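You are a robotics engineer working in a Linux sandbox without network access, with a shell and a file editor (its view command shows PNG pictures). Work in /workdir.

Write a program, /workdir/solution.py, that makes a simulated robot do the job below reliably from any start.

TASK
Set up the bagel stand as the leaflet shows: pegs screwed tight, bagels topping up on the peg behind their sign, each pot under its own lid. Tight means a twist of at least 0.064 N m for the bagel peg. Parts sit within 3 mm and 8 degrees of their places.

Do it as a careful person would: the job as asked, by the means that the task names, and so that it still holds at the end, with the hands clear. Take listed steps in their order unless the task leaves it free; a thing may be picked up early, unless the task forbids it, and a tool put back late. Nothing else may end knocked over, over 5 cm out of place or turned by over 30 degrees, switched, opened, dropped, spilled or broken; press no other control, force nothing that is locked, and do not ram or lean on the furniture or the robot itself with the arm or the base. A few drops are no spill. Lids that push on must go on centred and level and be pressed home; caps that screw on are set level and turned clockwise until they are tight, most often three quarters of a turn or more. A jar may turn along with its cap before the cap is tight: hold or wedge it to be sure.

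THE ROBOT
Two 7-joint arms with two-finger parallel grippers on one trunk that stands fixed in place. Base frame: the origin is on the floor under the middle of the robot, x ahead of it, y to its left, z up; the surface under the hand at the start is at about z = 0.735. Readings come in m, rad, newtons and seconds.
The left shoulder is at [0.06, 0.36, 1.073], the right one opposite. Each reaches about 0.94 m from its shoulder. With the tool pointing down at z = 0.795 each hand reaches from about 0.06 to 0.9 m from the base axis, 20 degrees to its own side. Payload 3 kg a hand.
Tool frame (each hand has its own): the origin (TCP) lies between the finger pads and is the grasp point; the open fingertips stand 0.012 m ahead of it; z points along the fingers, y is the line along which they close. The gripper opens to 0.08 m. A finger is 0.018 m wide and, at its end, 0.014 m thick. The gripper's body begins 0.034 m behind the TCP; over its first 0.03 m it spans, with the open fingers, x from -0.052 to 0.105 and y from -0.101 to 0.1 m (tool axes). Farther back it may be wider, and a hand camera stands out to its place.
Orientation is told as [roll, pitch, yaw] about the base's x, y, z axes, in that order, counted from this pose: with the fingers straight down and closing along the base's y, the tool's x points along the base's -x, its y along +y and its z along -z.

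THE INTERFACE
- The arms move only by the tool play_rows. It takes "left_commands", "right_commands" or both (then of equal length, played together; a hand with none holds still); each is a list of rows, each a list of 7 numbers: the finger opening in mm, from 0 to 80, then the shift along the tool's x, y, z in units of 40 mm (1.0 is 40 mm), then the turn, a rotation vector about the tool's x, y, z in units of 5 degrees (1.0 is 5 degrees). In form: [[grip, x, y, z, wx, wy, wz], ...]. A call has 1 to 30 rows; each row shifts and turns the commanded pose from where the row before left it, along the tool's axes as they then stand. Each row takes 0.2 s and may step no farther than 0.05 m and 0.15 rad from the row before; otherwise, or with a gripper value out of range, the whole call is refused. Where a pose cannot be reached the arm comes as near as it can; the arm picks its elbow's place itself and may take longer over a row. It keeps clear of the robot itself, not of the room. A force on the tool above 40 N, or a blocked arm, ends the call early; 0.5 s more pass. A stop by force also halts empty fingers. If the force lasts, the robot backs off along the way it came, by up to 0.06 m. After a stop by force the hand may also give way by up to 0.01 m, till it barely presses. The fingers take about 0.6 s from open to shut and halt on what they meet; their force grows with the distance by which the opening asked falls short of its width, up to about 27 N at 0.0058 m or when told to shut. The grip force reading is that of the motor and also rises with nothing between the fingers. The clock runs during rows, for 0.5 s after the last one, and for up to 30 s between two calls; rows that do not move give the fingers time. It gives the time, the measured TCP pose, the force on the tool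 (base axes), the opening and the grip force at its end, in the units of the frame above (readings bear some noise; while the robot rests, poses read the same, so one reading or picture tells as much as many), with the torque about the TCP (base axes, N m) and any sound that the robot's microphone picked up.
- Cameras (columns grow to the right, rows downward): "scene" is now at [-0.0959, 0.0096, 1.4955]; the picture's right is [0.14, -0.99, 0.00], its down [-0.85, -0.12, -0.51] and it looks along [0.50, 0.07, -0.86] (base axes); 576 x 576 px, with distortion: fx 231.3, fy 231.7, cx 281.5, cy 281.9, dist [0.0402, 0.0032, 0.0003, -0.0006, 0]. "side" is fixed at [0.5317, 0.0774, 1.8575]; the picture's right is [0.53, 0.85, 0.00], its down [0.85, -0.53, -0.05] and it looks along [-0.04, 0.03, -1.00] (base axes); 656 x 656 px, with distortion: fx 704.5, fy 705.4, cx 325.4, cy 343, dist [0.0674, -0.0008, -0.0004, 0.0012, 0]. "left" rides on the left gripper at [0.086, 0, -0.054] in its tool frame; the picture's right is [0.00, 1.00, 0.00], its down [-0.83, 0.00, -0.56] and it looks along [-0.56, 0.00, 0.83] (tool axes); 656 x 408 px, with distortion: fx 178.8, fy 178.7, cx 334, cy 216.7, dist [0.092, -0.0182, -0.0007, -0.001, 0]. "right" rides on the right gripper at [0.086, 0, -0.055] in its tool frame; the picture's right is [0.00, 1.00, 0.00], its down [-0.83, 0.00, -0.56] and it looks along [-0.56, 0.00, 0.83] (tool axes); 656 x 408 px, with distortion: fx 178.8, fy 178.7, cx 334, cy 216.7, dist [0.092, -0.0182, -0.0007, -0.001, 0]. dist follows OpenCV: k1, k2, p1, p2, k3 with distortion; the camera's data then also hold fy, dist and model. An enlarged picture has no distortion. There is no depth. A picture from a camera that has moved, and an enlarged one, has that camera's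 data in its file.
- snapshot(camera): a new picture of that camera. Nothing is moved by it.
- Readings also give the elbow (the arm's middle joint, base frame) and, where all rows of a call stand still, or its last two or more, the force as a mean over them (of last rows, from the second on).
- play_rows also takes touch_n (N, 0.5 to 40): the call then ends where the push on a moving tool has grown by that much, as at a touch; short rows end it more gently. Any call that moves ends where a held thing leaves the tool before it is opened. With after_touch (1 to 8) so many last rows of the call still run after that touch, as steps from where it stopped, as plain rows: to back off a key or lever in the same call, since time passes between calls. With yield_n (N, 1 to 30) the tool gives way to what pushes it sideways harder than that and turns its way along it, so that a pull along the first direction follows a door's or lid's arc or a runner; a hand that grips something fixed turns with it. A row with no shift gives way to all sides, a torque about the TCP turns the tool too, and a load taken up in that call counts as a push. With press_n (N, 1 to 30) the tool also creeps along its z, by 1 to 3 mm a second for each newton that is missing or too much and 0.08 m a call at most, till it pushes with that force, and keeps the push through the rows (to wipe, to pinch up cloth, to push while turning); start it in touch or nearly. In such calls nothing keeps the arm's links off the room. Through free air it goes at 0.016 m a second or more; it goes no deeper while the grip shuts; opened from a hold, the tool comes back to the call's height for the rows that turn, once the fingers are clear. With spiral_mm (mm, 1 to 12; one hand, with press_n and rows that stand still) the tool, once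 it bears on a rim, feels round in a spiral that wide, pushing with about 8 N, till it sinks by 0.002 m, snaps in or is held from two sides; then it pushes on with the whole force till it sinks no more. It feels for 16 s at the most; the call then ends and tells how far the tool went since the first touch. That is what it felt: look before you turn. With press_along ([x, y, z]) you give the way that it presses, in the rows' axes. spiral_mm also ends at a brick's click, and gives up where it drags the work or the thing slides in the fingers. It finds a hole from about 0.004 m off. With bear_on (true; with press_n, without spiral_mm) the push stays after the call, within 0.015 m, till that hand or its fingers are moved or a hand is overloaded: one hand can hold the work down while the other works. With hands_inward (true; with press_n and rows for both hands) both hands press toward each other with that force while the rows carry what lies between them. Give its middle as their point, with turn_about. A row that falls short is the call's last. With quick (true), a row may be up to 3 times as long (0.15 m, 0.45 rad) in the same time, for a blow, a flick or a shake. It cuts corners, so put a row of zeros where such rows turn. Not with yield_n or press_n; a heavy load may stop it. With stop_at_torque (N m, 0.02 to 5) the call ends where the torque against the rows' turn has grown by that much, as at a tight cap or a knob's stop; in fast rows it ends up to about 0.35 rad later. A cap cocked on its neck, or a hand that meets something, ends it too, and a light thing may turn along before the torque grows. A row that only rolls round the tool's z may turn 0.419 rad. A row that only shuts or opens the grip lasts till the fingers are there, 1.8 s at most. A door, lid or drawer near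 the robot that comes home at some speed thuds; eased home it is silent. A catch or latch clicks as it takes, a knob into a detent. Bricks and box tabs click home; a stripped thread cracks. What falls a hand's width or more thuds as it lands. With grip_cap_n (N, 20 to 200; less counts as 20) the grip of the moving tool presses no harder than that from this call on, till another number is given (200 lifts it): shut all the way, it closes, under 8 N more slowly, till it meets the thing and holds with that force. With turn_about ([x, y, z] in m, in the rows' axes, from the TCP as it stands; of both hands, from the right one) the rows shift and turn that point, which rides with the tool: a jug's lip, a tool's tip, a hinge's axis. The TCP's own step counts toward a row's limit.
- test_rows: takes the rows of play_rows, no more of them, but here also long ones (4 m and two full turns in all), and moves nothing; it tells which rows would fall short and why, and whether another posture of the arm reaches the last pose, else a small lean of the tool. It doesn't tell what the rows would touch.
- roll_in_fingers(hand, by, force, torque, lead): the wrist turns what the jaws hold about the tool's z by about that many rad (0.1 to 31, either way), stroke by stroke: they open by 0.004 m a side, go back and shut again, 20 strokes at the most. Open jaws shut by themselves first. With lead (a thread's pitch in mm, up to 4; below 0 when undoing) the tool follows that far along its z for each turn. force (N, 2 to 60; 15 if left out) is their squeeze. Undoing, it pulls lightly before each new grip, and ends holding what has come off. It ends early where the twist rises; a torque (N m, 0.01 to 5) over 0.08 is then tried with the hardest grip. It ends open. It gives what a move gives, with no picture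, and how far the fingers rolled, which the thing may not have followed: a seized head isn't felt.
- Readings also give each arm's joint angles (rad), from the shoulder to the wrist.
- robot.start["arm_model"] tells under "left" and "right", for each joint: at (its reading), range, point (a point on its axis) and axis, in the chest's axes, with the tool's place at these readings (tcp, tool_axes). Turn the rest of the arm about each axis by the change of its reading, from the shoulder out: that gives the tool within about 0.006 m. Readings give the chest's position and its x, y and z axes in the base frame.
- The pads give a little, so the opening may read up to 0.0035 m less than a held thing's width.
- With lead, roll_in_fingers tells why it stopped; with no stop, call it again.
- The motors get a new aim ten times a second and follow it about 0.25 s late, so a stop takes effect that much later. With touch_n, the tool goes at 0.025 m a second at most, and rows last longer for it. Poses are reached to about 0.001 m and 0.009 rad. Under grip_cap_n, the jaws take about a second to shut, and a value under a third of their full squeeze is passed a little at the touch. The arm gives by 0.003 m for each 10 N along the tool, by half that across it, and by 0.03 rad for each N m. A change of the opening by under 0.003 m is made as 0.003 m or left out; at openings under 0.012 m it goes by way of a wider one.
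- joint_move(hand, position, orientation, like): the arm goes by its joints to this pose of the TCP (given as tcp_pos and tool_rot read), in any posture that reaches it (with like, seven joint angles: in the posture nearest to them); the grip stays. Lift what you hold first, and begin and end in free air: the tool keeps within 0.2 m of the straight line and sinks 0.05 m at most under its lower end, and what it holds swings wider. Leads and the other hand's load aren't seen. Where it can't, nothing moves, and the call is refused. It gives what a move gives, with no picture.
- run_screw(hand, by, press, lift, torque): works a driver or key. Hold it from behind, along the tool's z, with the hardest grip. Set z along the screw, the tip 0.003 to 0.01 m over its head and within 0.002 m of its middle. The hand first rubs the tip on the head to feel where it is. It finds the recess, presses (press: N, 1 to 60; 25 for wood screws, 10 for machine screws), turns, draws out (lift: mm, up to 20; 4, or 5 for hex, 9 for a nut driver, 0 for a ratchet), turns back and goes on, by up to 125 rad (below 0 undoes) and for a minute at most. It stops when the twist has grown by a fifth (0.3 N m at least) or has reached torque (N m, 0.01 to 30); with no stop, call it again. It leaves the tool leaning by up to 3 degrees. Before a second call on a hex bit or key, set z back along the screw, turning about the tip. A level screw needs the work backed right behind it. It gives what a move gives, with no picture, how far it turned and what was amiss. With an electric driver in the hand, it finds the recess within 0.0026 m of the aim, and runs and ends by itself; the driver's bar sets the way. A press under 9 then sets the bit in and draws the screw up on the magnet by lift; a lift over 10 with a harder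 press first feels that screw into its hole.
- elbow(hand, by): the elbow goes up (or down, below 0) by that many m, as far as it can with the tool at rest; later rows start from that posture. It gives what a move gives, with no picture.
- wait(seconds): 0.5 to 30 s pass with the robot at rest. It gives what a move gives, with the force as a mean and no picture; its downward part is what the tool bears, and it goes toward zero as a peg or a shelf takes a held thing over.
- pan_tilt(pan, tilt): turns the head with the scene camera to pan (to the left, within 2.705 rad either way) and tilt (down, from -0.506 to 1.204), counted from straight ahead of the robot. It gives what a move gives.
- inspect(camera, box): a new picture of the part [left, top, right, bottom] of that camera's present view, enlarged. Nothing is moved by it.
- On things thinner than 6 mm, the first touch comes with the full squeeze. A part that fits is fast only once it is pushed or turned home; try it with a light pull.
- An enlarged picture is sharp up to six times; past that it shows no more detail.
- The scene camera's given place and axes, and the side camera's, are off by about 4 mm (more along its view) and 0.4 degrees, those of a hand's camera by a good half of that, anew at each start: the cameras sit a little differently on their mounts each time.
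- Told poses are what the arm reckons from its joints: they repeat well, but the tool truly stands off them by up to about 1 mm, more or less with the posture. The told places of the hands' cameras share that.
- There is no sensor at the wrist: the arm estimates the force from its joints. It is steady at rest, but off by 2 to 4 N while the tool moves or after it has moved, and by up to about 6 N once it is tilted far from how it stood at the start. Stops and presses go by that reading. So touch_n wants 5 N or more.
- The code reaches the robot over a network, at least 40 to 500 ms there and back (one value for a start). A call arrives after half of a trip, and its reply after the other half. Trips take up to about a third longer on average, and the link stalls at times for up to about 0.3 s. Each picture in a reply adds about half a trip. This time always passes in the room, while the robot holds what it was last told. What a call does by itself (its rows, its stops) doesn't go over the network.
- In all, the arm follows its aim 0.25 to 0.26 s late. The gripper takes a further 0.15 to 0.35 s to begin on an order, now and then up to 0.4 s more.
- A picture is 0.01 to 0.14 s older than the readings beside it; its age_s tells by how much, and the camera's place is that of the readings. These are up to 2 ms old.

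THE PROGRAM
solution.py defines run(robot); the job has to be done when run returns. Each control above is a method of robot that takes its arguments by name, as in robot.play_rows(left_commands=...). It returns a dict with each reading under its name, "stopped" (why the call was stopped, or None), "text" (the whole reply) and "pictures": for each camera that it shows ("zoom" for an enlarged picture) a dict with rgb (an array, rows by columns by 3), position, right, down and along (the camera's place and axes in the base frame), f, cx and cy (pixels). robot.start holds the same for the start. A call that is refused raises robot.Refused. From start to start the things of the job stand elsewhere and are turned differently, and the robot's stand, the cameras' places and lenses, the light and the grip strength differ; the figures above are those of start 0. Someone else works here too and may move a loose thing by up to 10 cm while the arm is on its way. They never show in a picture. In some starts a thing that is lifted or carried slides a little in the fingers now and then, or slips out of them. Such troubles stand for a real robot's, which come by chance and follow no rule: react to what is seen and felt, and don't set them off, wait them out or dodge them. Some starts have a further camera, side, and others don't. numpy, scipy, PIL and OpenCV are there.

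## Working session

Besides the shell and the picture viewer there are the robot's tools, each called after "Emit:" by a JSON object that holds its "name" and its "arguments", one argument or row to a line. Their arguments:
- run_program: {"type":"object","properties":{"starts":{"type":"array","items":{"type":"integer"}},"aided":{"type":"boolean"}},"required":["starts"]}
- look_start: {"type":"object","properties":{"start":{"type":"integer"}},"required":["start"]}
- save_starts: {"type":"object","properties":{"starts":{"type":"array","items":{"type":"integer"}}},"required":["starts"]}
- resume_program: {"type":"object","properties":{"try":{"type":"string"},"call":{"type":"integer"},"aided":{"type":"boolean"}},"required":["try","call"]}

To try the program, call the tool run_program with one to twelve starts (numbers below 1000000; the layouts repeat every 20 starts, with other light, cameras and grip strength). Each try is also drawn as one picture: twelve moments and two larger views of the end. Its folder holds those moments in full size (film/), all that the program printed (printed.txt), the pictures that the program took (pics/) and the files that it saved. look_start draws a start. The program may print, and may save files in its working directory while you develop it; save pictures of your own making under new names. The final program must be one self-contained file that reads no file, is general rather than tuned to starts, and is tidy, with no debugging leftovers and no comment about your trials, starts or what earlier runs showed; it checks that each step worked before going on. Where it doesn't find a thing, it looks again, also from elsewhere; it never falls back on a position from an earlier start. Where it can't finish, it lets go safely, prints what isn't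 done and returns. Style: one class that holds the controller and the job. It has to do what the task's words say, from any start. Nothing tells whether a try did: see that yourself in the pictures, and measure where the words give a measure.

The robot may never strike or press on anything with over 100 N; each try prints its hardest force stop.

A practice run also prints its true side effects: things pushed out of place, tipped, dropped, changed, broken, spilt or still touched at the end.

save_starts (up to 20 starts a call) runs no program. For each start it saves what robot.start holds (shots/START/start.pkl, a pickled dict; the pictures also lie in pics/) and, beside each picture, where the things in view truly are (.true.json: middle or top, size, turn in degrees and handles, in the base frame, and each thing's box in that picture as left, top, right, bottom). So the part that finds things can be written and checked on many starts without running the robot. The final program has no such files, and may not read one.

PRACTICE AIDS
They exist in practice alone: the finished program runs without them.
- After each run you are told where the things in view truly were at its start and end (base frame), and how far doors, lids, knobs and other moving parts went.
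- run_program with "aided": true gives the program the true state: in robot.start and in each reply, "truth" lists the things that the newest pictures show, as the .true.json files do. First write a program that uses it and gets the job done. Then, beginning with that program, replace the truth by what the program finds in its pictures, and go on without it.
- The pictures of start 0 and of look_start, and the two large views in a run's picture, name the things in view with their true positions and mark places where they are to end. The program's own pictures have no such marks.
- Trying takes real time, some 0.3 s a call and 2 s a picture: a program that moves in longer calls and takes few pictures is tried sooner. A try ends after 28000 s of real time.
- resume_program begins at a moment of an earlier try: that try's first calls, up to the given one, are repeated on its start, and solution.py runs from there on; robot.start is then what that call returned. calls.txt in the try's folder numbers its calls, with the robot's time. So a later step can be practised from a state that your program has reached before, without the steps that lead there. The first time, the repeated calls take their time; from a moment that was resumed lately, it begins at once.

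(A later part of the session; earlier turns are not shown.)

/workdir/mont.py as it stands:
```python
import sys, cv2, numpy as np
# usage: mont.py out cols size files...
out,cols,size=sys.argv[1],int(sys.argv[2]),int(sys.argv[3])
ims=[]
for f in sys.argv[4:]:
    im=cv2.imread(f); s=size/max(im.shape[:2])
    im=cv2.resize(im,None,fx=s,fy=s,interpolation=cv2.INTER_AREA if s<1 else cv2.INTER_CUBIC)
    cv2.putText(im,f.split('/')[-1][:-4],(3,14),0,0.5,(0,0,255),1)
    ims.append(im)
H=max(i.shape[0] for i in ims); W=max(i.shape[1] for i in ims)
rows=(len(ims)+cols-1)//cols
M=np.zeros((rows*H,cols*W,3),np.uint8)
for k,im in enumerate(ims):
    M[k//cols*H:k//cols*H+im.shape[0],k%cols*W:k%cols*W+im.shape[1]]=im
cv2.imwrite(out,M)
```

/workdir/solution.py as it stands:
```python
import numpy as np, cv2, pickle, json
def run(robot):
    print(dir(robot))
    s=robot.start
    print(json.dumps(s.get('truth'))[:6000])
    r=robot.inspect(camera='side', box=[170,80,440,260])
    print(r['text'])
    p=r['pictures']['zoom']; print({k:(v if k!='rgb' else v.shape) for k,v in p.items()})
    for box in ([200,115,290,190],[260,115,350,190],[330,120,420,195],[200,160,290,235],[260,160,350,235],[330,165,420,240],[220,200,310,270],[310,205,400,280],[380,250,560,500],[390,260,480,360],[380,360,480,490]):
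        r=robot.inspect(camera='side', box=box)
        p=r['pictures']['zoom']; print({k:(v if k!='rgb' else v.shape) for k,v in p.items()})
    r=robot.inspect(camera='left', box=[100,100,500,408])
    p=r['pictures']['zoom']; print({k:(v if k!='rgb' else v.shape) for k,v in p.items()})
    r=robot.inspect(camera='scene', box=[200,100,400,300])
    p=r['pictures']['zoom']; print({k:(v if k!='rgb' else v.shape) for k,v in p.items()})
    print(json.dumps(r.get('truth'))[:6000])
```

View /workdir/v/a.png

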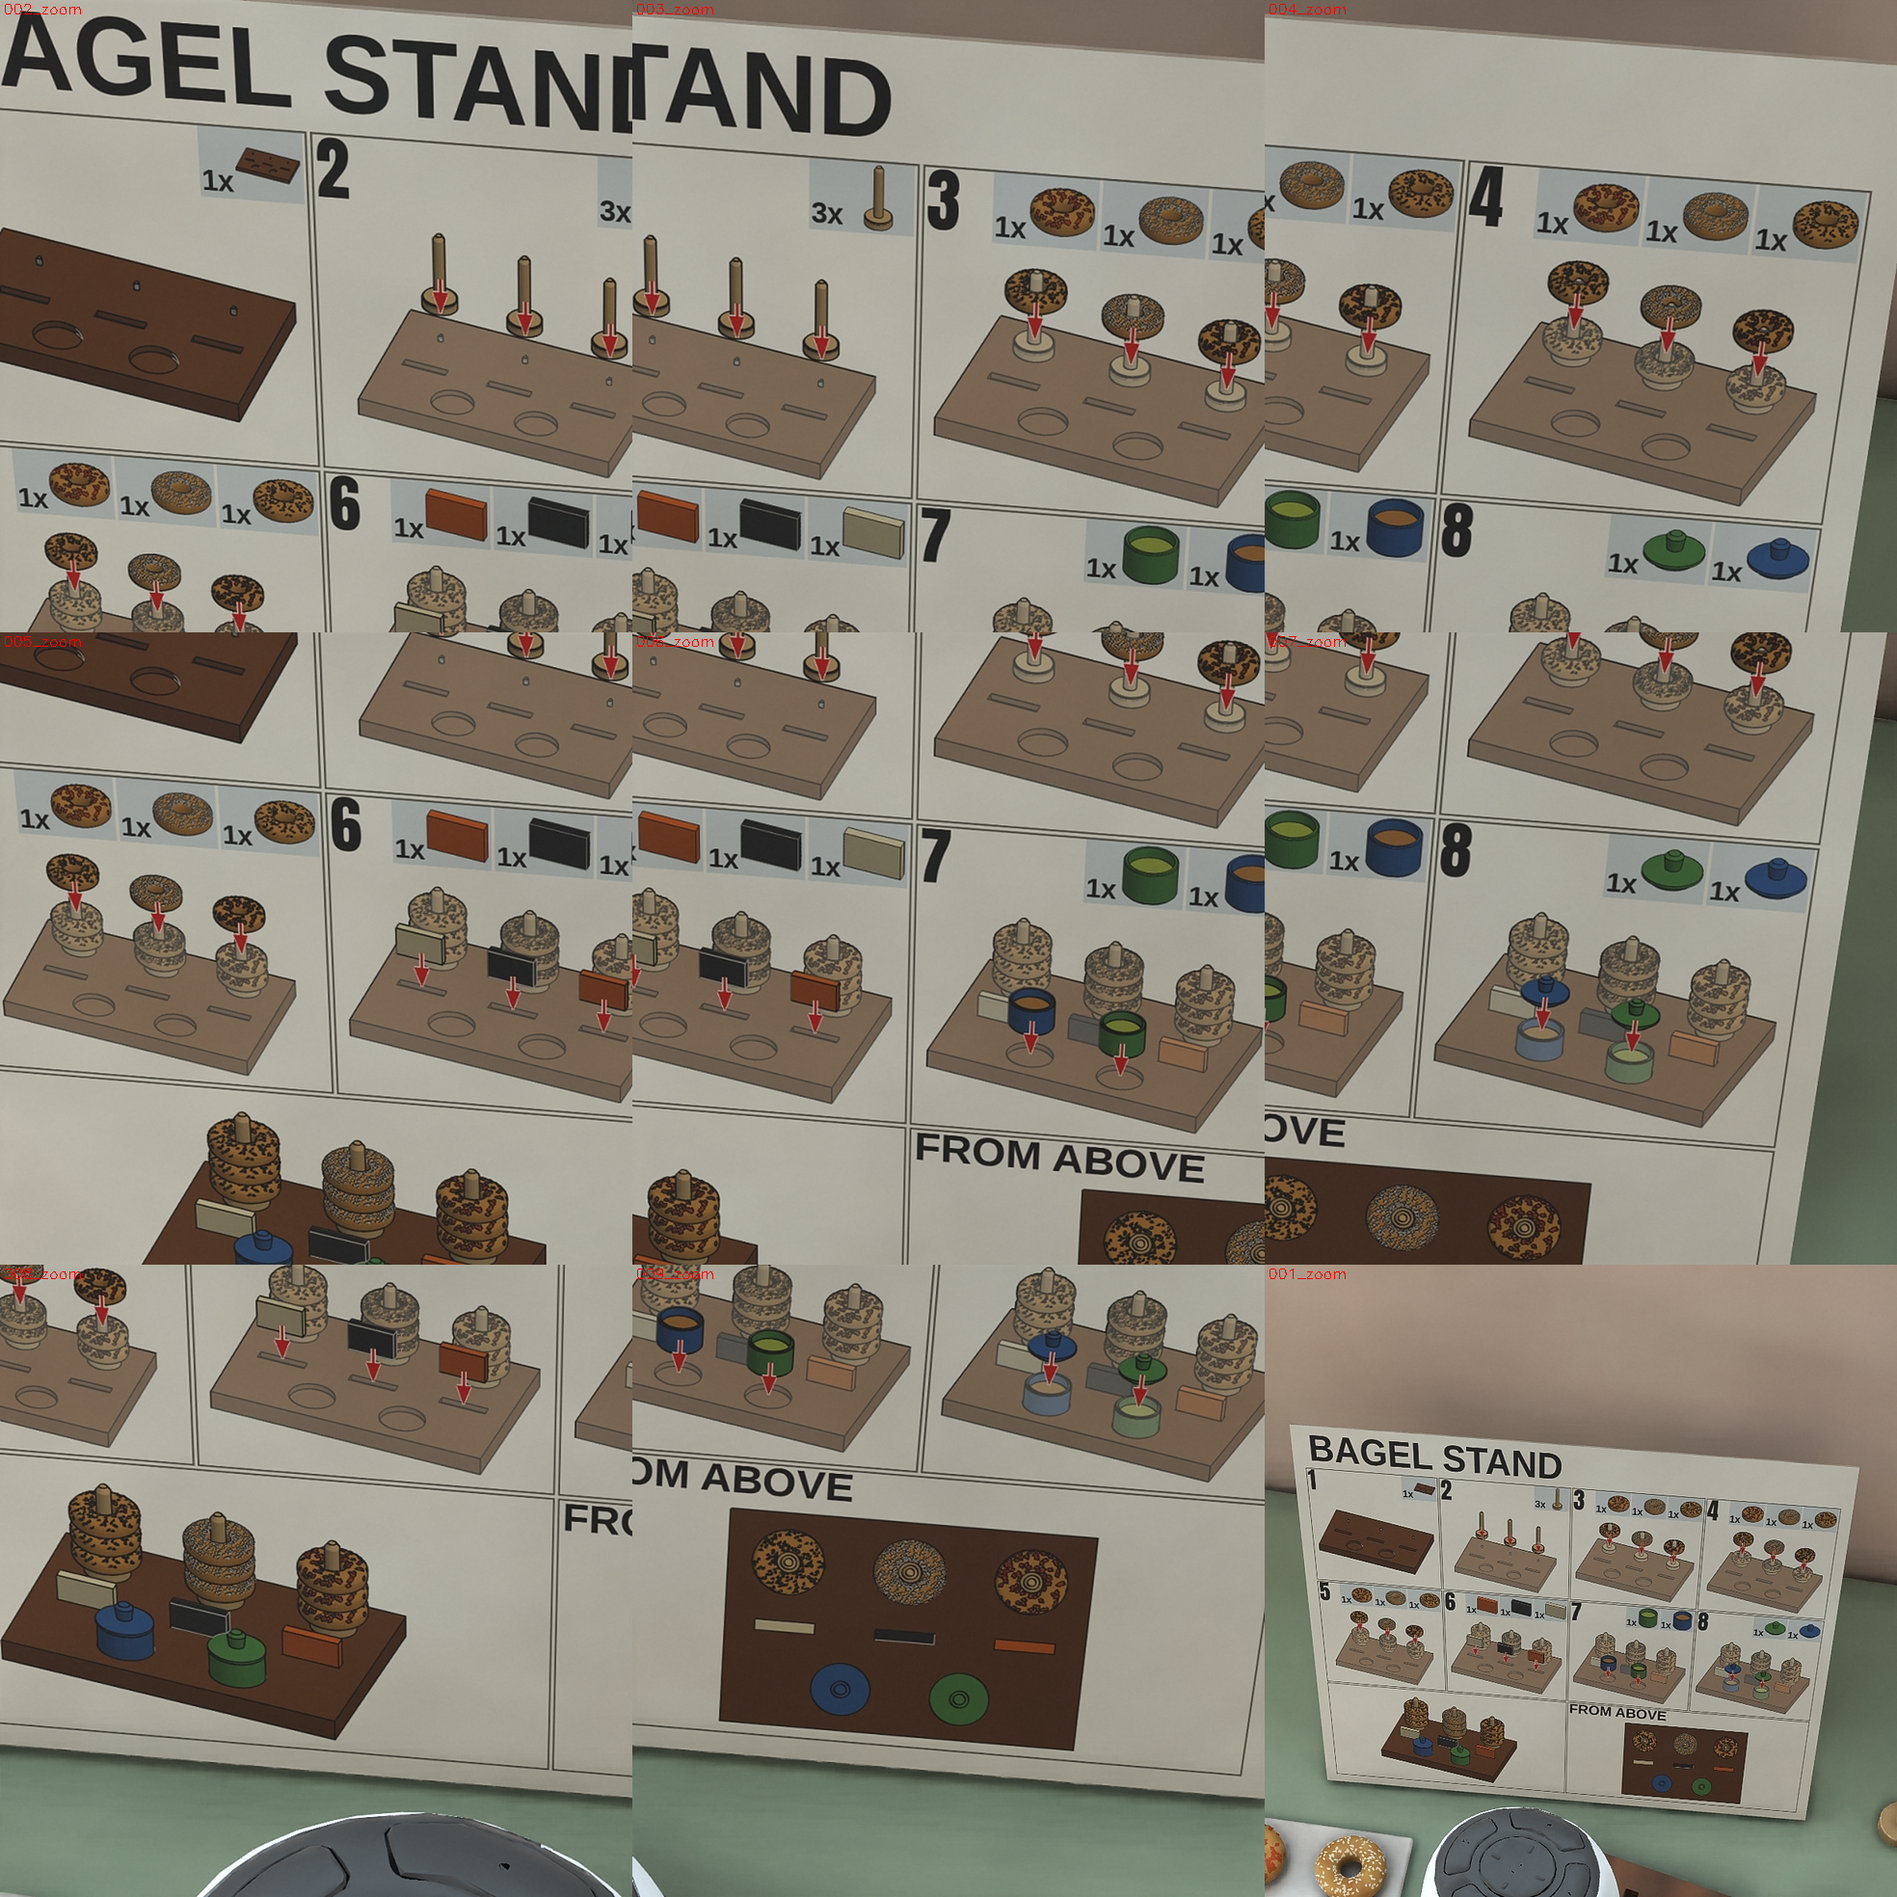

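View /workdir/v/b.png

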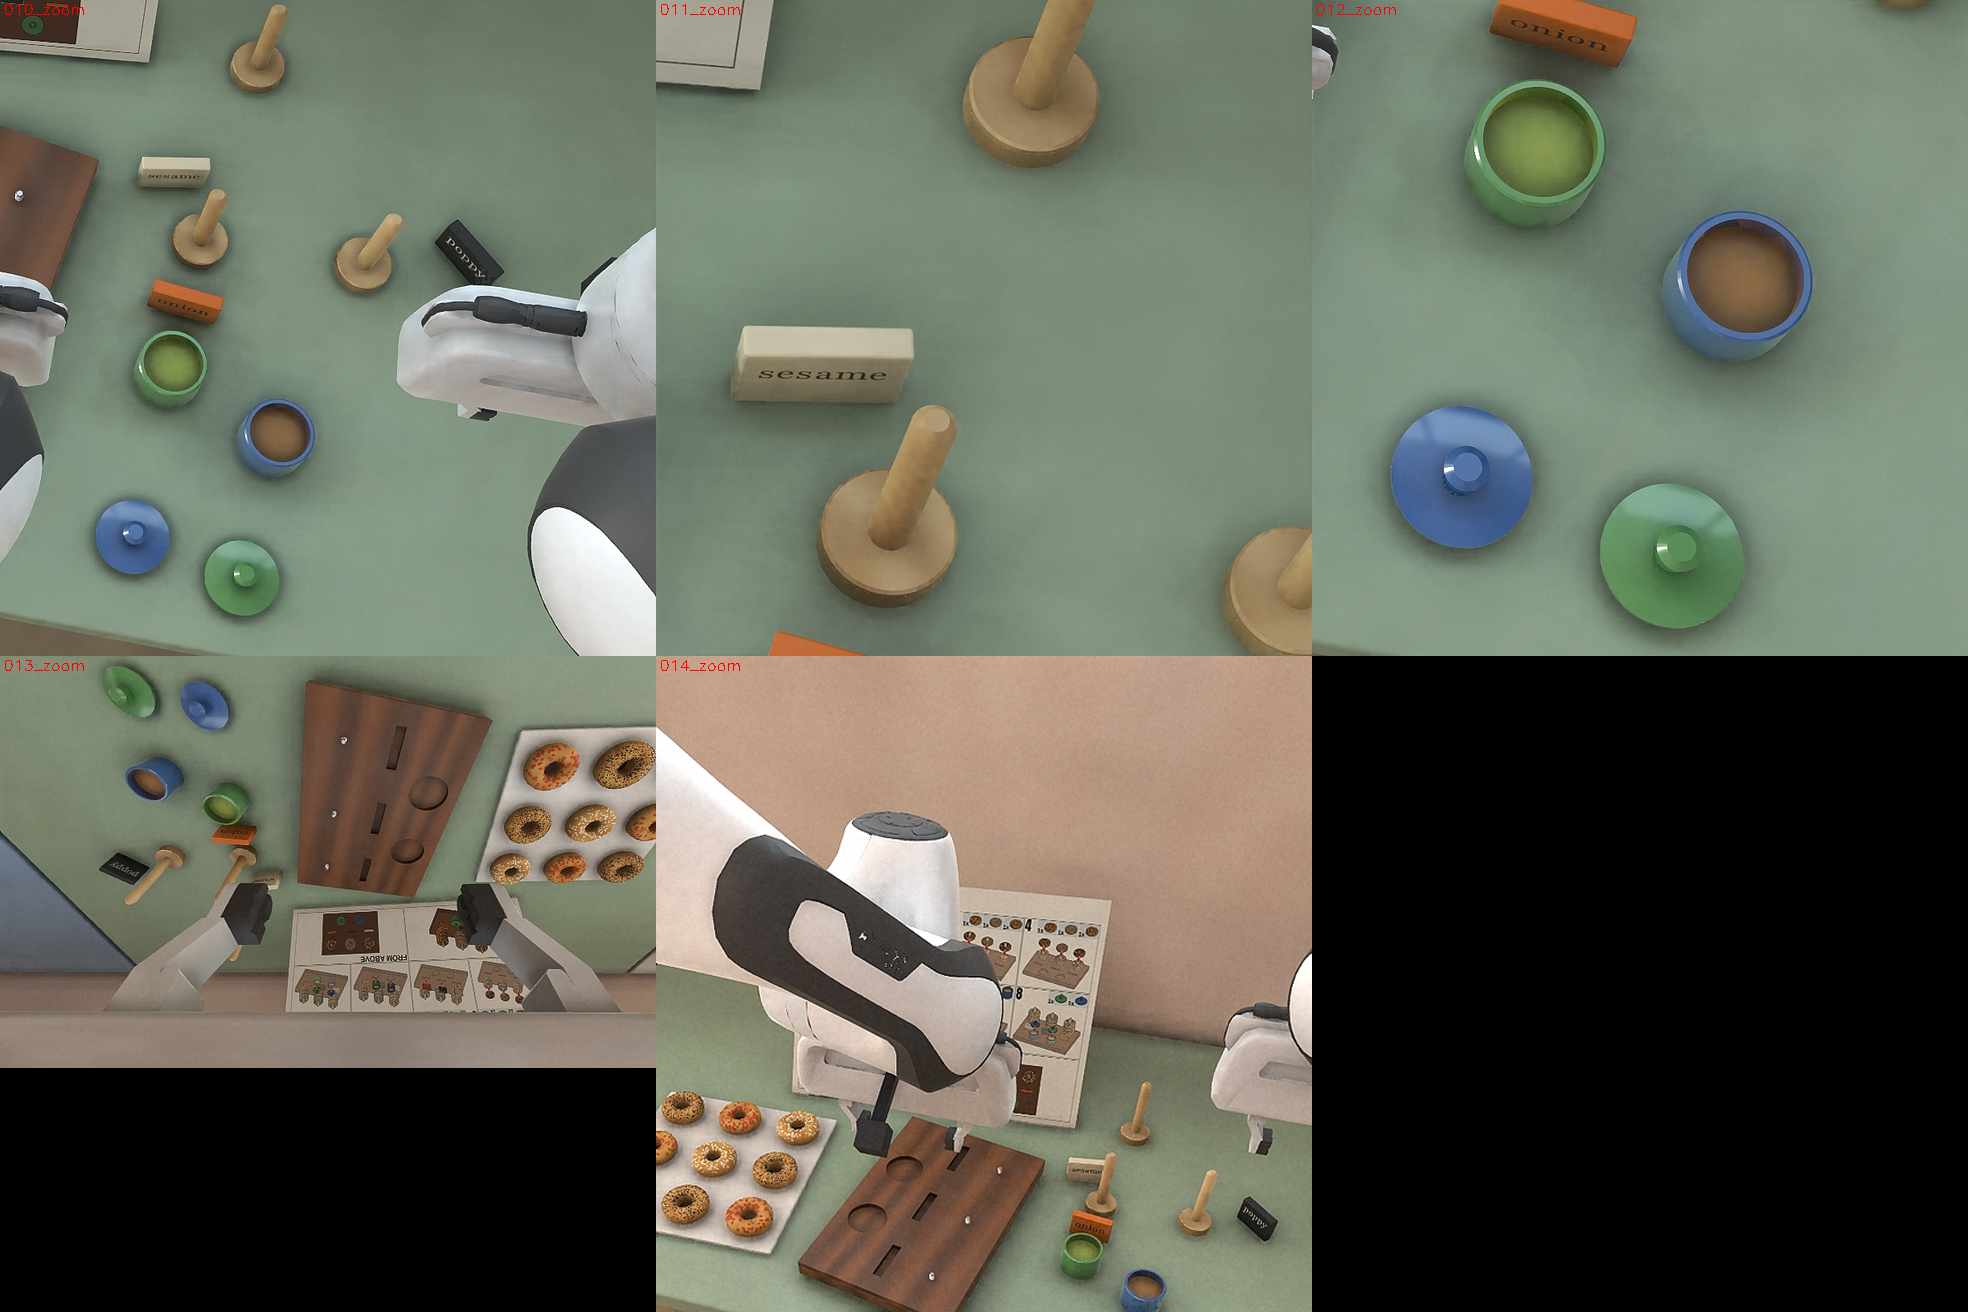

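```bash
cd /workdir; mkdir -p dev; cat > dev/base0.py <<'E'
import numpy as np, cv2, pickle, json, time
from scipy.spatial.transform import Rotation as Rot
R0=np.diag([-1.,1.,-1.])
def rot_of(rpy): return Rot.from_euler('xyz',rpy).as_matrix()@R0
def rpy_of(R): return Rot.from_matrix(R@R0).as_euler('xyz')
def down(yaw=0,tilt=0):
    return Rot.from_euler('z',yaw,degrees=True).as_matrix()@R0@Rot.from_euler('y',tilt,degrees=True).as_matrix()
class B:
    def __init__(s,robot):
        s.r=robot; s.last=robot.start; s.grip={h:robot.start[h+'_gripper_width']*1000 for h in('left','right')}
    def call(s,name,**k):
        r=getattr(s.r,name)(**k)
        if 'left_tcp_pos' in r: s.last=r
        return r
    def pose(s,h): return np.array(s.last[h+'_tcp_pos']),rot_of(s.last[h+'_tool_rot'])
    def rows(s,h,p1,R1,grip=None,step=0.04,turn=0.14,n=None,start=None):
        p0,Ra=start or s.pose(h)
        if grip is not None: s.grip[h]=grip
        w=Rot.from_matrix(Ra.T@R1).as_rotvec()
        n=n or int(max(1,np.ceil(np.linalg.norm(p1-p0)/step),np.ceil(np.linalg.norm(w)/turn)))
        out=[]
        for i in range(n):
            Ri=Ra@Rot.from_rotvec(w*i/n).as_matrix()
            d=Ri.T@(np.array(p1)-p0)/n
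            out.append([float(min(80,s.grip[h]))]+list(map(float,d/0.04))+list(map(float,np.degrees(w/n)/5)))
        return out
    def go(s,h,p,R,grip=None,step=0.04,turn=0.14,show=False,**k):
        rows=s.rows(h,np.array(p,float),R,grip,step,turn)
        while rows:
            r=s.call('play_rows',**{h+'_commands':rows[:30]},**k); rows=rows[30:]
            if r['stopped']: print('STOP',r['stopped']); break
        pp,RR=s.pose(h)
        print(h,'t',r['time'],'err',((pp-p)*1000).round(1),np.degrees(Rot.from_matrix(RR@R.T).as_rotvec()).round(2),'F',r[h+'_force'],'w',r[h+'_gripper_width'],r[h+'_gripper_force'],'q',r[h+'_joint angles'],list(r['pictures']))
        if show: print(r['text'])
        return r
    def zoom_at(s,cam,P,half):
        c=s.cam(cam); d=np.array(P)-c['position']
        x,y,z=d@c['right'],d@c['down'],d@c['along']
        x/=z;y/=z;r2=x*x+y*y;k=1+c['dist'][0]*r2+c['dist'][1]*r2*r2
        u,v=c['f']*x*k+c['cx'],c['fy']*y*k+c['cy']
        H,W=c['rgb'].shape[:2]
        hv=half*H/W
        u=np.clip(u,half,W-half);v=np.clip(v,hv,H-hv)
        return s.call('inspect',camera=cam,box=[int(u-half),int(v-hv),int(u+half),int(v+hv)])['pictures']['zoom']
    def cam(s,cam):
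        c=dict(s.r.start['pictures'][cam])
        if cam in('left','right'):
            p0,Ra=np.array(s.r.start[cam+'_tcp_pos']),rot_of(s.r.start[cam+'_tool_rot'])
            p,R=s.pose(cam); M=R@Ra.T
            c['position']=p+M@(c['position']-p0)
            for k in('right','down','along'): c[k]=M@c[k]
        return c
E
cat dev/base0.py - > solution.py <<'E'
def run(robot):
    b=B(robot); t0=time.time()
    r=b.go('left',[0.35,0.6,1.15],down(0),show=True)
    print(time.time()-t0, r.keys())
    r=b.go('right',[0.35,-0.5,1.15],down(0))
    print(time.time()-t0)
    for P in ([0.55,0.5,0.74],[0.55,0.2,0.74],[0.55,-0.12,0.74],[0.9,0.2,0.85]):
        b.zoom_at('scene',P,60)
    print(time.time()-t0)
    rows=b.rows('right',np.array([0.75,0.3,0.8]),down(0),n=1)
    print(robot.test_rows(right_commands=rows))
    rows=b.rows('right',np.array([0.6,0.2,0.8]),down(0),n=1)
    print(robot.test_rows(right_commands=rows))
    # the left hand looks at the right hand from its side
    r=b.go('right',[0.45,-0.1,1.05],down(0))
    r=b.go('left',[0.45,0.25,1.05],down(-90,0))
    r=b.go('left',[0.45,0.25,1.08],down(-90,-55))
    r=b.call('snapshot',camera='left')
    b.zoom_at('left',[0.45,-0.1,1.1],110)
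    b.zoom_at('left',[0.45,-0.1,1.08],60)
    r=b.go('right',[0.45,-0.1,1.05],down(-90))
    b.zoom_at('left',[0.45,-0.1,1.1],110)
    b.zoom_at('left',[0.45,-0.1,1.08],60)
    r=b.go('right',[0.45,-0.1,1.05],down(-90),grip=14)
    r=b.call('wait',seconds=1)
    print(r['text'])
    b.zoom_at('left',[0.45,-0.1,1.08],60)
    r=b.call('snapshot',camera='right')
    print(time.time()-t0)
E
```

```text
(no output)
```

Emit:
{"name": "run_program", "arguments": {
  "starts": [7],
  "aided": true
}}

```text
start 7: the program ran to its end; ended at 25 s after 21 calls; force stops 0; side effects: none; picture: runs/003_start7/film.png
truly, at the start (base frame, m): bagel board middle [0.505, 0.17, 0.751], turned 69.0 degrees; sesame bagel middle [0.46, 0.517, 0.752], turned -84.0 degrees; sesame bagel middle [0.363, 0.595, 0.752], turned -14.0 degrees; sesame bagel middle [0.557, 0.44, 0.752], turned 56.0 degrees; sesame sign middle [0.513, -0.146, 0.752], turned 65.0 degrees; poppy bagel middle [0.538, 0.615, 0.752], turned -59.0 degrees; poppy bagel middle [0.373, 0.507, 0.752], turned 11.0 degrees; poppy bagel middle [0.47, 0.43, 0.752], turned 81.0 degrees; poppy sign middle [0.601, -0.108, 0.752], turned 31.0 degrees; onion bagel middle [0.383, 0.42, 0.752], turned -34.0 degrees; onion bagel middle [0.45, 0.605, 0.752], turned 36.0 degrees; onion bagel middle [0.548, 0.527, 0.752], turned 106.0 degrees; onion sign middle [0.595, -0.061, 0.752], turned 160.0 degrees; blue spread pot middle [0.449, -0.204, 0.752], turned -85.0 degrees; blue pot lid middle [0.379, -0.067, 0.748], turned -63.0 degrees; green spread pot middle [0.46, -0.052, 0.752], turned -88.0 degrees
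truly, at the end (base frame, m): bagel board middle [0.505, 0.17, 0.751], turned 69.0 degrees; sesame bagel middle [0.46, 0.517, 0.752], turned -84.0 degrees; sesame bagel middle [0.363, 0.595, 0.752], turned -14.0 degrees; sesame bagel middle [0.557, 0.44, 0.752], turned 56.0 degrees; sesame sign middle [0.513, -0.146, 0.752], turned 65.0 degrees; poppy bagel middle [0.538, 0.615, 0.752], turned -59.0 degrees; poppy bagel middle [0.373, 0.507, 0.752], turned 11.0 degrees; poppy bagel middle [0.47, 0.43, 0.752], turned 81.0 degrees; poppy sign middle [0.601, -0.108, 0.752], turned 31.0 degrees; onion bagel middle [0.383, 0.42, 0.752], turned -34.0 degrees; onion bagel middle [0.45, 0.605, 0.752], turned 36.0 degrees; onion bagel middle [0.548, 0.527, 0.752], turned 106.0 degrees; onion sign middle [0.595, -0.061, 0.752], turned 160.0 degrees; blue spread pot middle [0.449, -0.204, 0.752], turned -85.0 degrees; blue pot lid middle [0.379, -0.067, 0.748], turned -63.0 degrees; green spread pot middle [0.46, -0.052, 0.752], turned -88.0 degrees
], 'yaw': -34.0, 'tilt': 0, 'foot_top_z': [0.742, 0.762]}, {'name': 'onion bagel', 'centre': [0.45, 0.605, 0.752], 'size': [0.06, 0.06, 0.02], 'yaw': 36.0, 'tilt': 0, 'foot_top_z': [0.742, 0.762]}, {'name': 'onion bagel', 'centre': [0.548, 0.527, 0.752], 'size': [0.06, 0.06, 0.02], 'yaw': 106.0, 'tilt': 0, 'foot_top_z': [0.742, 0.762]}, {'name': 'onion sign', 'centre': [0.595, -0.061, 0.752], 'size': [0.05, 0.01, 0.034], 'yaw': 160.0, 'tilt': 0, 'foot_top_z': [0.735, 0.769]}, {'name': 'blue spread pot', 'centre': [0.449, -0.204, 0.752], 'size': [0.048, 0.048, 0.034], 'yaw': -85.0, 'tilt': 0, 'foot_top_z': [0.735, 0.769]}, {'name': 'blue pot lid', 'centre': [0.379, -0.067, 0.748], 'size': [0.05, 0.05, 0.027], 'yaw': -63.0, 'tilt': 0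, 'foot_top_z': [0.735, 0.762]}, {'name': 'green spread pot', 'centre': [0.46, -0.052, 0.752], 'size': [0.048, 0.048, 0.034], 'yaw': -88.0, 'tilt': 0, 'foot_top_z': [0.735, 0.769]}], 'pictures': {}}
right t 10.2 err [-0.9 -0.4 -1.3] [-0.4   0.23 -0.11] F [0.6, -0.2, -0.2] w 0.0802 0.0 q [0.113, -0.234, 0.459, 2.363, 0.117, 0.998, 0.499] []
left t 13.3 err [-0.3 -1.2  0.3] [ 0.    0.11 -0.18] F [-0.5, 0.5, 0.3] w 0.0802 0.0 q [0.515, -0.421, -0.227, 2.55, -0.108, 1.005, -1.211] []
left t 15.4 err [-0.8  0.7  0. ] [-0.   -0.16  0.05] F [-0.8, -0.7, 0.9] w 0.0802 0.0 q [0.805, -0.6, -0.826, 2.634, 0.654, 0.979, -1.895] []
right t 19.5 err [-0.1  0.2 -0.1] [-0.11  0.11 -0.13] F [0.3, 0.2, 1.6] w 0.0802 0.1 q [-0.059, -0.258, 0.623, 2.358, 0.176, 1.004, 2.023] []
right t 22.1 err [ 0.1 -0.2 -0.4] [0.4  0.17 0.1 ] F [0.4, -0.4, 1.2] w 0.0144 0.1 q [-0.058, -0.258, 0.618, 2.36, 0.187, 1.002, 2.011] []
time: 23.8
left_tcp_pos: [0.4494, 0.2509, 1.0799]
left_tool_rot: [0.003, -0.958, -1.572]
left_force: [-0.8, -0.5, 1.6]
left_mean force: [-0.64, -0.54, 1.56]
left_torque: [0.11, -0.14, -0.31]
left_gripper_width: 0.0802
left_gripper_force: 0.0
left_joint angles: [0.805, -0.599, -0.824, 2.632, 0.654, 0.979, -1.894]
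left_elbow: [0.0122, 0.4968, 1.3661]
right_tcp_pos: [0.4501, -0.1002, 1.0496]
right_tool_rot: [-0.003, 0.007, -1.567]
right_force: [0.4, -0.3, 1.1]
right_mean force: [0.32, -0.35, 1.19]
right_torque: [0.13, -0.02, 0.03]
right_gripper_width: 0.0144
right_gripper_force: 0.0
right_joint angles: [-0.058, -0.258, 0.618, 2.36, 0.187, 1.002, 2.011]
right_elbow: [0.047, -0.3111, 1.3962]
chest position: [-0.0001, 0.0001, 1.0729]
chest axes: [[1.0, 0.0, 0.0], [0.0, 1.0, 0.0], [0.0, 0.0, 1.0]]
head pan, tilt: [0.276, 0.916]
38.41010928153992
```

```bash
cd /workdir; cut -c1-520 runs/003_start7/printed.txt | head -40; P=runs/003_start7/pics; ls $P; python3 mont.py v/a.png 2 800 $(ls $P/*zoom.png | head -4); python3 mont.py v/b.png 3 656 $(ls $P/*zoom.png | tail -5) $(ls $P/*right.png | tail -1)
```

```text
left t 3.1 err [-0.7  0.2 -0.1] [-0.23 -0.17 -0.  ] F [0.8, -1.6, 0.4] w 0.0802 0.0 q [-0.18, -0.642, -0.417, 2.421, -0.248, 1.326, -0.461] []
time: 3.1
left_tcp_pos: [0.3493, 0.6002, 1.1499]
left_tool_rot: [-0.004, -0.003, 0.0]
left_force: [0.8, -1.6, 0.4]
left_torque: [0.24, 0.19, -0.07]
left_gripper_width: 0.0802
left_gripper_force: 0.0
left_joint angles: [-0.18, -0.642, -0.417, 2.421, -0.248, 1.326, -0.461]
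left_elbow: [-0.073, 0.37, 1.3709]
right_tcp_pos: [0.5792, -0.3311, 1.0554]
right_tool_rot: [0.0, 0.0, 0.0]
right_force: [0.8, 0.3, -0.5]
right_torque: [0.09, 0.14, 0.09]
right_gripper_width: 0.0802
right_gripper_force: 0.0
right_joint angles: [0.017, -0.066, 0.038, 2.189, 0.003, 1.019, 0.054]
right_elbow: [0.122, -0.356, 1.3941]
left joints allow a turn about the tool's z of: [4.014, -3.84]
chest position: [0.0, -0.0, 1.0729]
chest axes: [[1.0, 0.0001, -0.0001], [-0.0001, 1.0, 0.0001], [0.0001, -0.0001, 1.0]]
head pan, tilt: [0.276, 0.916]
3.016481637954712 dict_keys(['stopped', 'text', 'time', 'left_tcp_pos', 'left_tool_rot', 'left_force', 'left_torque', 'left_gripper_width', 'left_gripper_force', 'left_joint angles', 'left_elbow', 'right_tcp_pos', 'right_tool_rot', 'right_force', 'right_torque', 'right_gripper_width', 'right_gripper_force', 'right_joint angles', 'right_elbow', "left joints allow a turn about the tool's z of", 'chest position', 'chest axes', 'head pan, tilt', 'truth', 'pictures'])
right t 5.4 err [-0.5  0.  -0.3] [ 0.23 -0.23  0.  ] F [0.3, -0.2, -0.1] w 0.0802 0.1 q [-0.182, -0.787, -0.208, 2.55, -0.147, 1.368, -0.3] []
4.7742085456848145
11.216842889785767
{'stopped': None, 'text': 'right hand would fall short: row 1 (row 1: the arm is stretched; short by 0.169 m and 0.0 rad; no clear posture reaches the last pose from here)', 'right hand would fall short': 'row 1 (row 1: the arm is stretched; short by 0.169 m and 0.0 rad; no clear posture reaches the last pose from here)', 'truth': [{'name': 'bagel board', 'centre': [0.505, 0.17, 0.751], 'size': [0.3, 0.2, 0.033], 'yaw': 69.0, 'tilt': 0, 'foot_top_z': [0.735, 0.768]}, {'name': 'sesame bagel', 'centre': [0.46, 0.517,
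{'stopped': None, 'text': 'every row is in reach', 'every row is in reach': '', 'truth': [{'name': 'bagel board', 'centre': [0.505, 0.17, 0.751], 'size': [0.3, 0.2, 0.033], 'yaw': 69.0, 'tilt': 0, 'foot_top_z': [0.735, 0.768]}, {'name': 'sesame bagel', 'centre': [0.46, 0.517, 0.752], 'size': [0.06, 0.06, 0.02], 'yaw': -84.0, 'tilt': 0, 'foot_top_z': [0.742, 0.762]}, {'name': 'sesame bagel', 'centre': [0.363, 0.595, 0.752], 'size': [0.06, 0.06, 0.02], 'yaw': -14.0, 'tilt': 0, 'foot_top_z': [0.742, 0.762]}, {'name': 
right t 10.2 err [-0.9 -0.4 -1.3] [-0.4   0.23 -0.11] F [0.6, -0.2, -0.2] w 0.0802 0.0 q [0.113, -0.234, 0.459, 2.363, 0.117, 0.998, 0.499] []
left t 13.3 err [-0.3 -1.2  0.3] [ 0.    0.11 -0.18] F [-0.5, 0.5, 0.3] w 0.0802 0.0 q [0.515, -0.421, -0.227, 2.55, -0.108, 1.005, -1.211] []
left t 15.4 err [-0.8  0.7  0. ] [-0.   -0.16  0.05] F [-0.8, -0.7, 0.9] w 0.0802 0.0 q [0.805, -0.6, -0.826, 2.634, 0.654, 0.979, -1.895] []
right t 19.5 err [-0.1  0.2 -0.1] [-0.11  0.11 -0.13] F [0.3, 0.2, 1.6] w 0.0802 0.1 q [-0.059, -0.258, 0.623, 2.358, 0.176, 1.004, 2.023] []
right t 22.1 err [ 0.1 -0.2 -0.4] [0.4  0.17 0.1 ] F [0.4, -0.4, 1.2] w 0.0144 0.1 q [-0.058, -0.258, 0.618, 2.36, 0.187, 1.002, 2.011] []
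time: 23.8
left_tcp_pos: [0.4494, 0.2509, 1.0799]
left_tool_rot: [0.003, -0.958, -1.572]
left_force: [-0.8, -0.5, 1.6]
left_mean force: [-0.64, -0.54, 1.56]
left_torque: [0.11, -0.14, -0.31]
left_gripper_width: 0.0802
000_left.json
000_left.png
000_right.json
000_right.png
000_scene.json
000_scene.png
000_side.json
000_side.png
004_zoom.json
004_zoom.png
005_zoom.json
005_zoom.png
006_zoom.json
006_zoom.png
007_zoom.json
007_zoom.png
014_left.json
014_left.png
015_zoom.json
015_zoom.png
016_zoom.json
016_zoom.png
019_zoom.json
019_zoom.png
020_zoom.json
020_zoom.png
023_zoom.json
023_zoom.png
024_right.json
024_right.png
```

View /workdir/v/a.png

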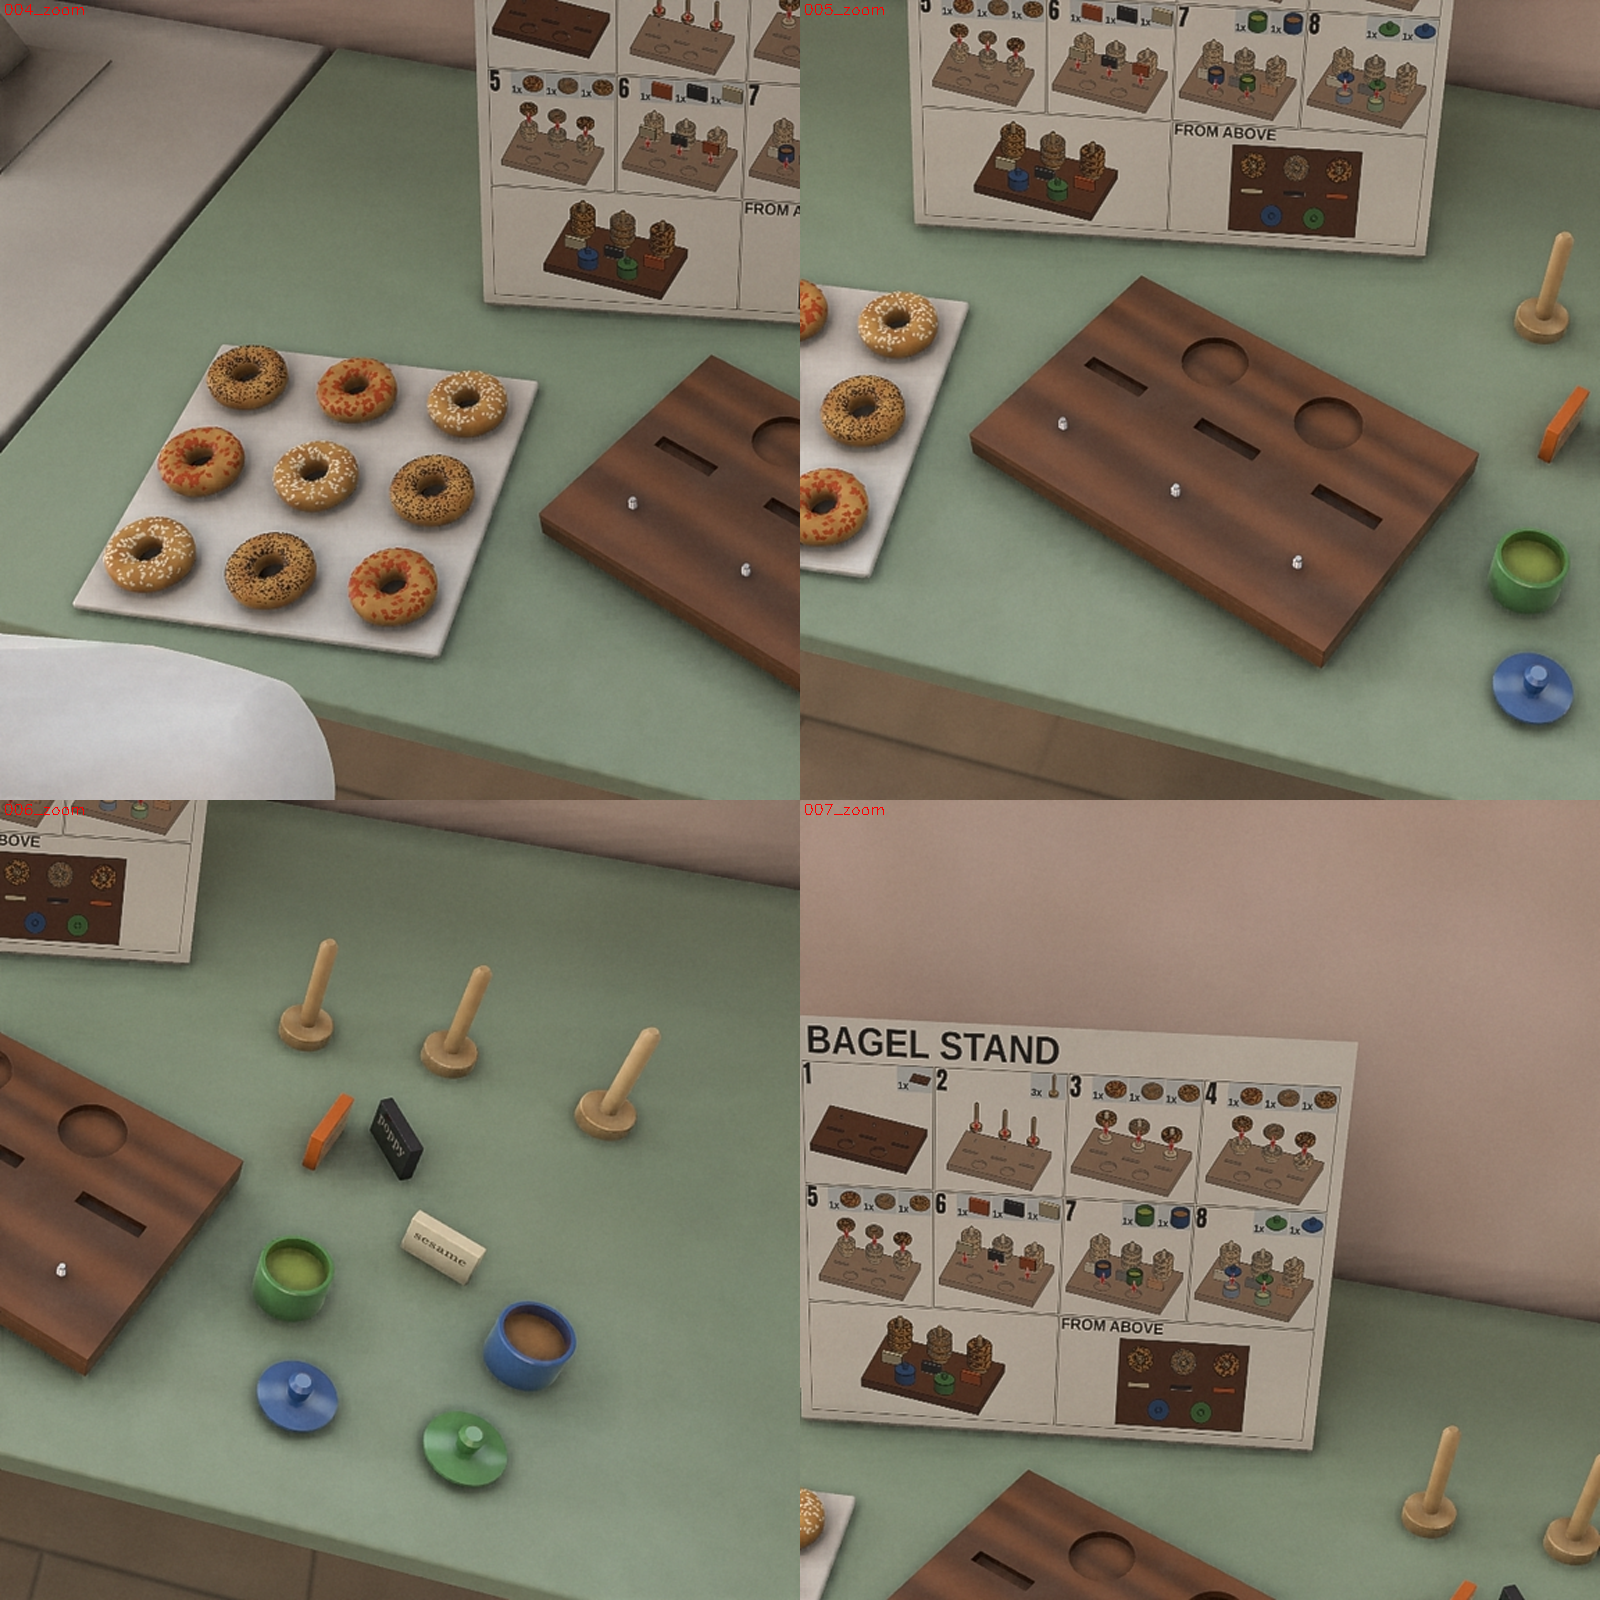

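View /workdir/v/b.png

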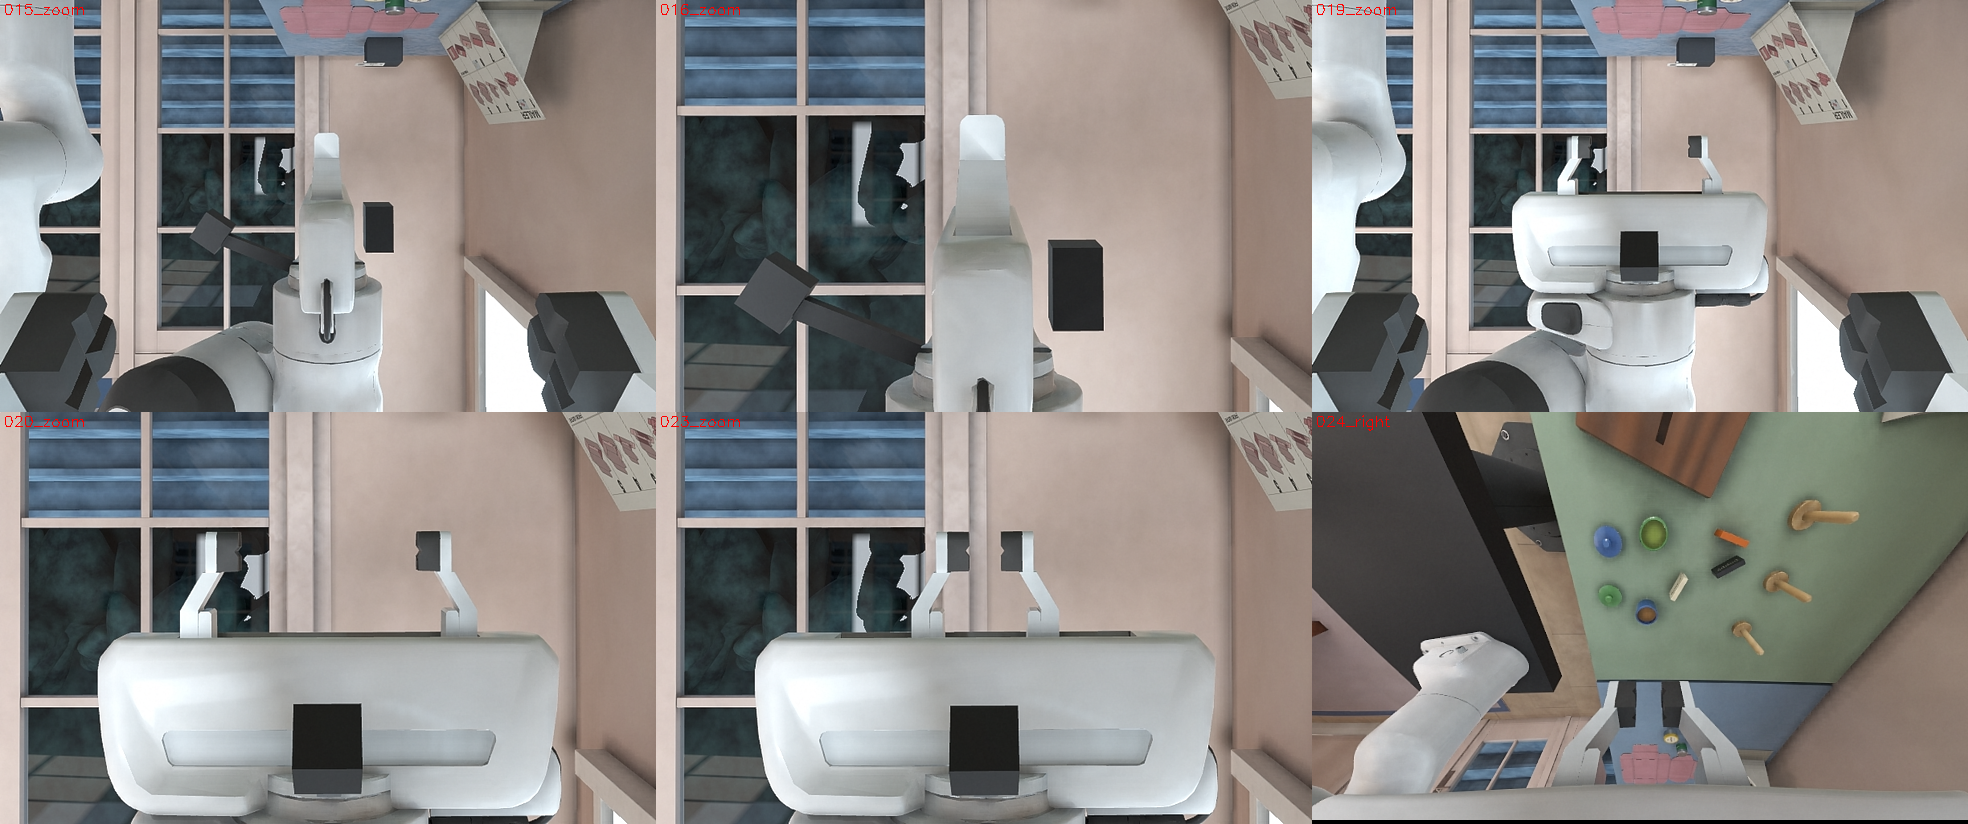

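```bash
cd /workdir; cat > dev/u.py <<'E'
import numpy as np, cv2, json
def load(f):
    c=json.load(open(f.replace('.png','.json')))
    for k in('position','right','down','along'): c[k]=np.array(c[k],float)
    c['rgb']=cv2.imread(f)[...,::-1].copy(); return c
def ray(c,u,v):
    x=(u-c['cx'])/c['f']; y=(v-c['cy'])/c.get('fy',c['f'])
    if 'dist' in c:
        x,y=cv2.undistortPoints(np.array([[[x,y]]]),np.eye(3),np.array(c['dist'],float))[0,0]
    return x*c['right']+y*c['down']+c['along']
def hit(c,u,v,axis,val):
    d=ray(c,u,v); return c['position']+d*(val-c['position'][axis])/d[axis]
def proj(c,P):
    d=np.asarray(P)-c['position']; x=d@c['right']/(d@c['along']); y=d@c['down']/(d@c['along'])
    if 'dist' in c:
        k1,k2,p1,p2,_=c['dist']; r=x*x+y*y; k=1+k1*r+k2*r*r
        x,y=x*k+2*p1*x*y+p2*(r+2*x*x),y*k+p1*(r+2*y*y)+2*p2*x*y
    return np.stack([c['f']*x+c['cx'],c.get('fy',c['f'])*y+c['cy']],-1)
def plane(c,o,ex,ey,xr,yr,res):
    xs=np.arange(xr[0],xr[1],res); ys=np.arange(yr[1],yr[0],-res)
    P=np.array(o)+xs[None,:,None]*np.array(ex)+ys[:,None,None]*np.array(ey)
    uv=proj(c,P).astype(np.float32)
    return cv2.remap(c['rgb'],uv[...,0],uv[...,1],cv2.INTER_LINEAR)
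def grid(im,xr,yr,res,step=0.01):
    im=im.copy(); o=im.copy()
    for k in range(int(np.ceil(xr[0]/step)),int(xr[1]/step)+1):
        u=int(round((k*step-xr[0])/res)); cv2.line(o,(u,0),(u,im.shape[0]),(255,255,0) if k else (255,0,0),1); cv2.putText(im,str(int(round(k*step*1000))),(u+1,10),0,0.33,(255,0,0),1)
    for k in range(int(np.ceil(yr[0]/step)),int(yr[1]/step)+1):
        v=int(round((yr[1]-k*step)/res)); cv2.line(o,(0,v),(im.shape[1],v),(255,255,0) if k else (255,0,0),1); cv2.putText(im,str(int(round(k*step*1000))),(0,v-2),0,0.33,(255,0,0),1)
    return cv2.addWeighted(im,0.7,o,0.3,0)
def save(f,im): cv2.imwrite(f,np.ascontiguousarray(im[...,::-1]))
E
cat > /tmp/a.py <<'E'
import sys; sys.path.insert(0,'dev')
from u import *
c=load('runs/003_start7/pics/016_zoom.png'); xr=(-0.07,0.12); yr=(-0.02,0.11)
a=grid(plane(c,[0.4491,-0.1004,1.0487],[-1,0,0],[0,0,1],xr,yr,0.0002),xr,yr,0.0002)
c=load('runs/003_start7/pics/020_zoom.png'); xr=(-0.08,0.11)
b=grid(plane(c,[0.4499,-0.0998,1.0499],[-1,0,0],[0,0,1],xr,yr,0.0002),xr,yr,0.0002)
save('v/a.png',np.hstack([a,b]))
E
python3 /tmp/a.py
```

```text
(no output)
```

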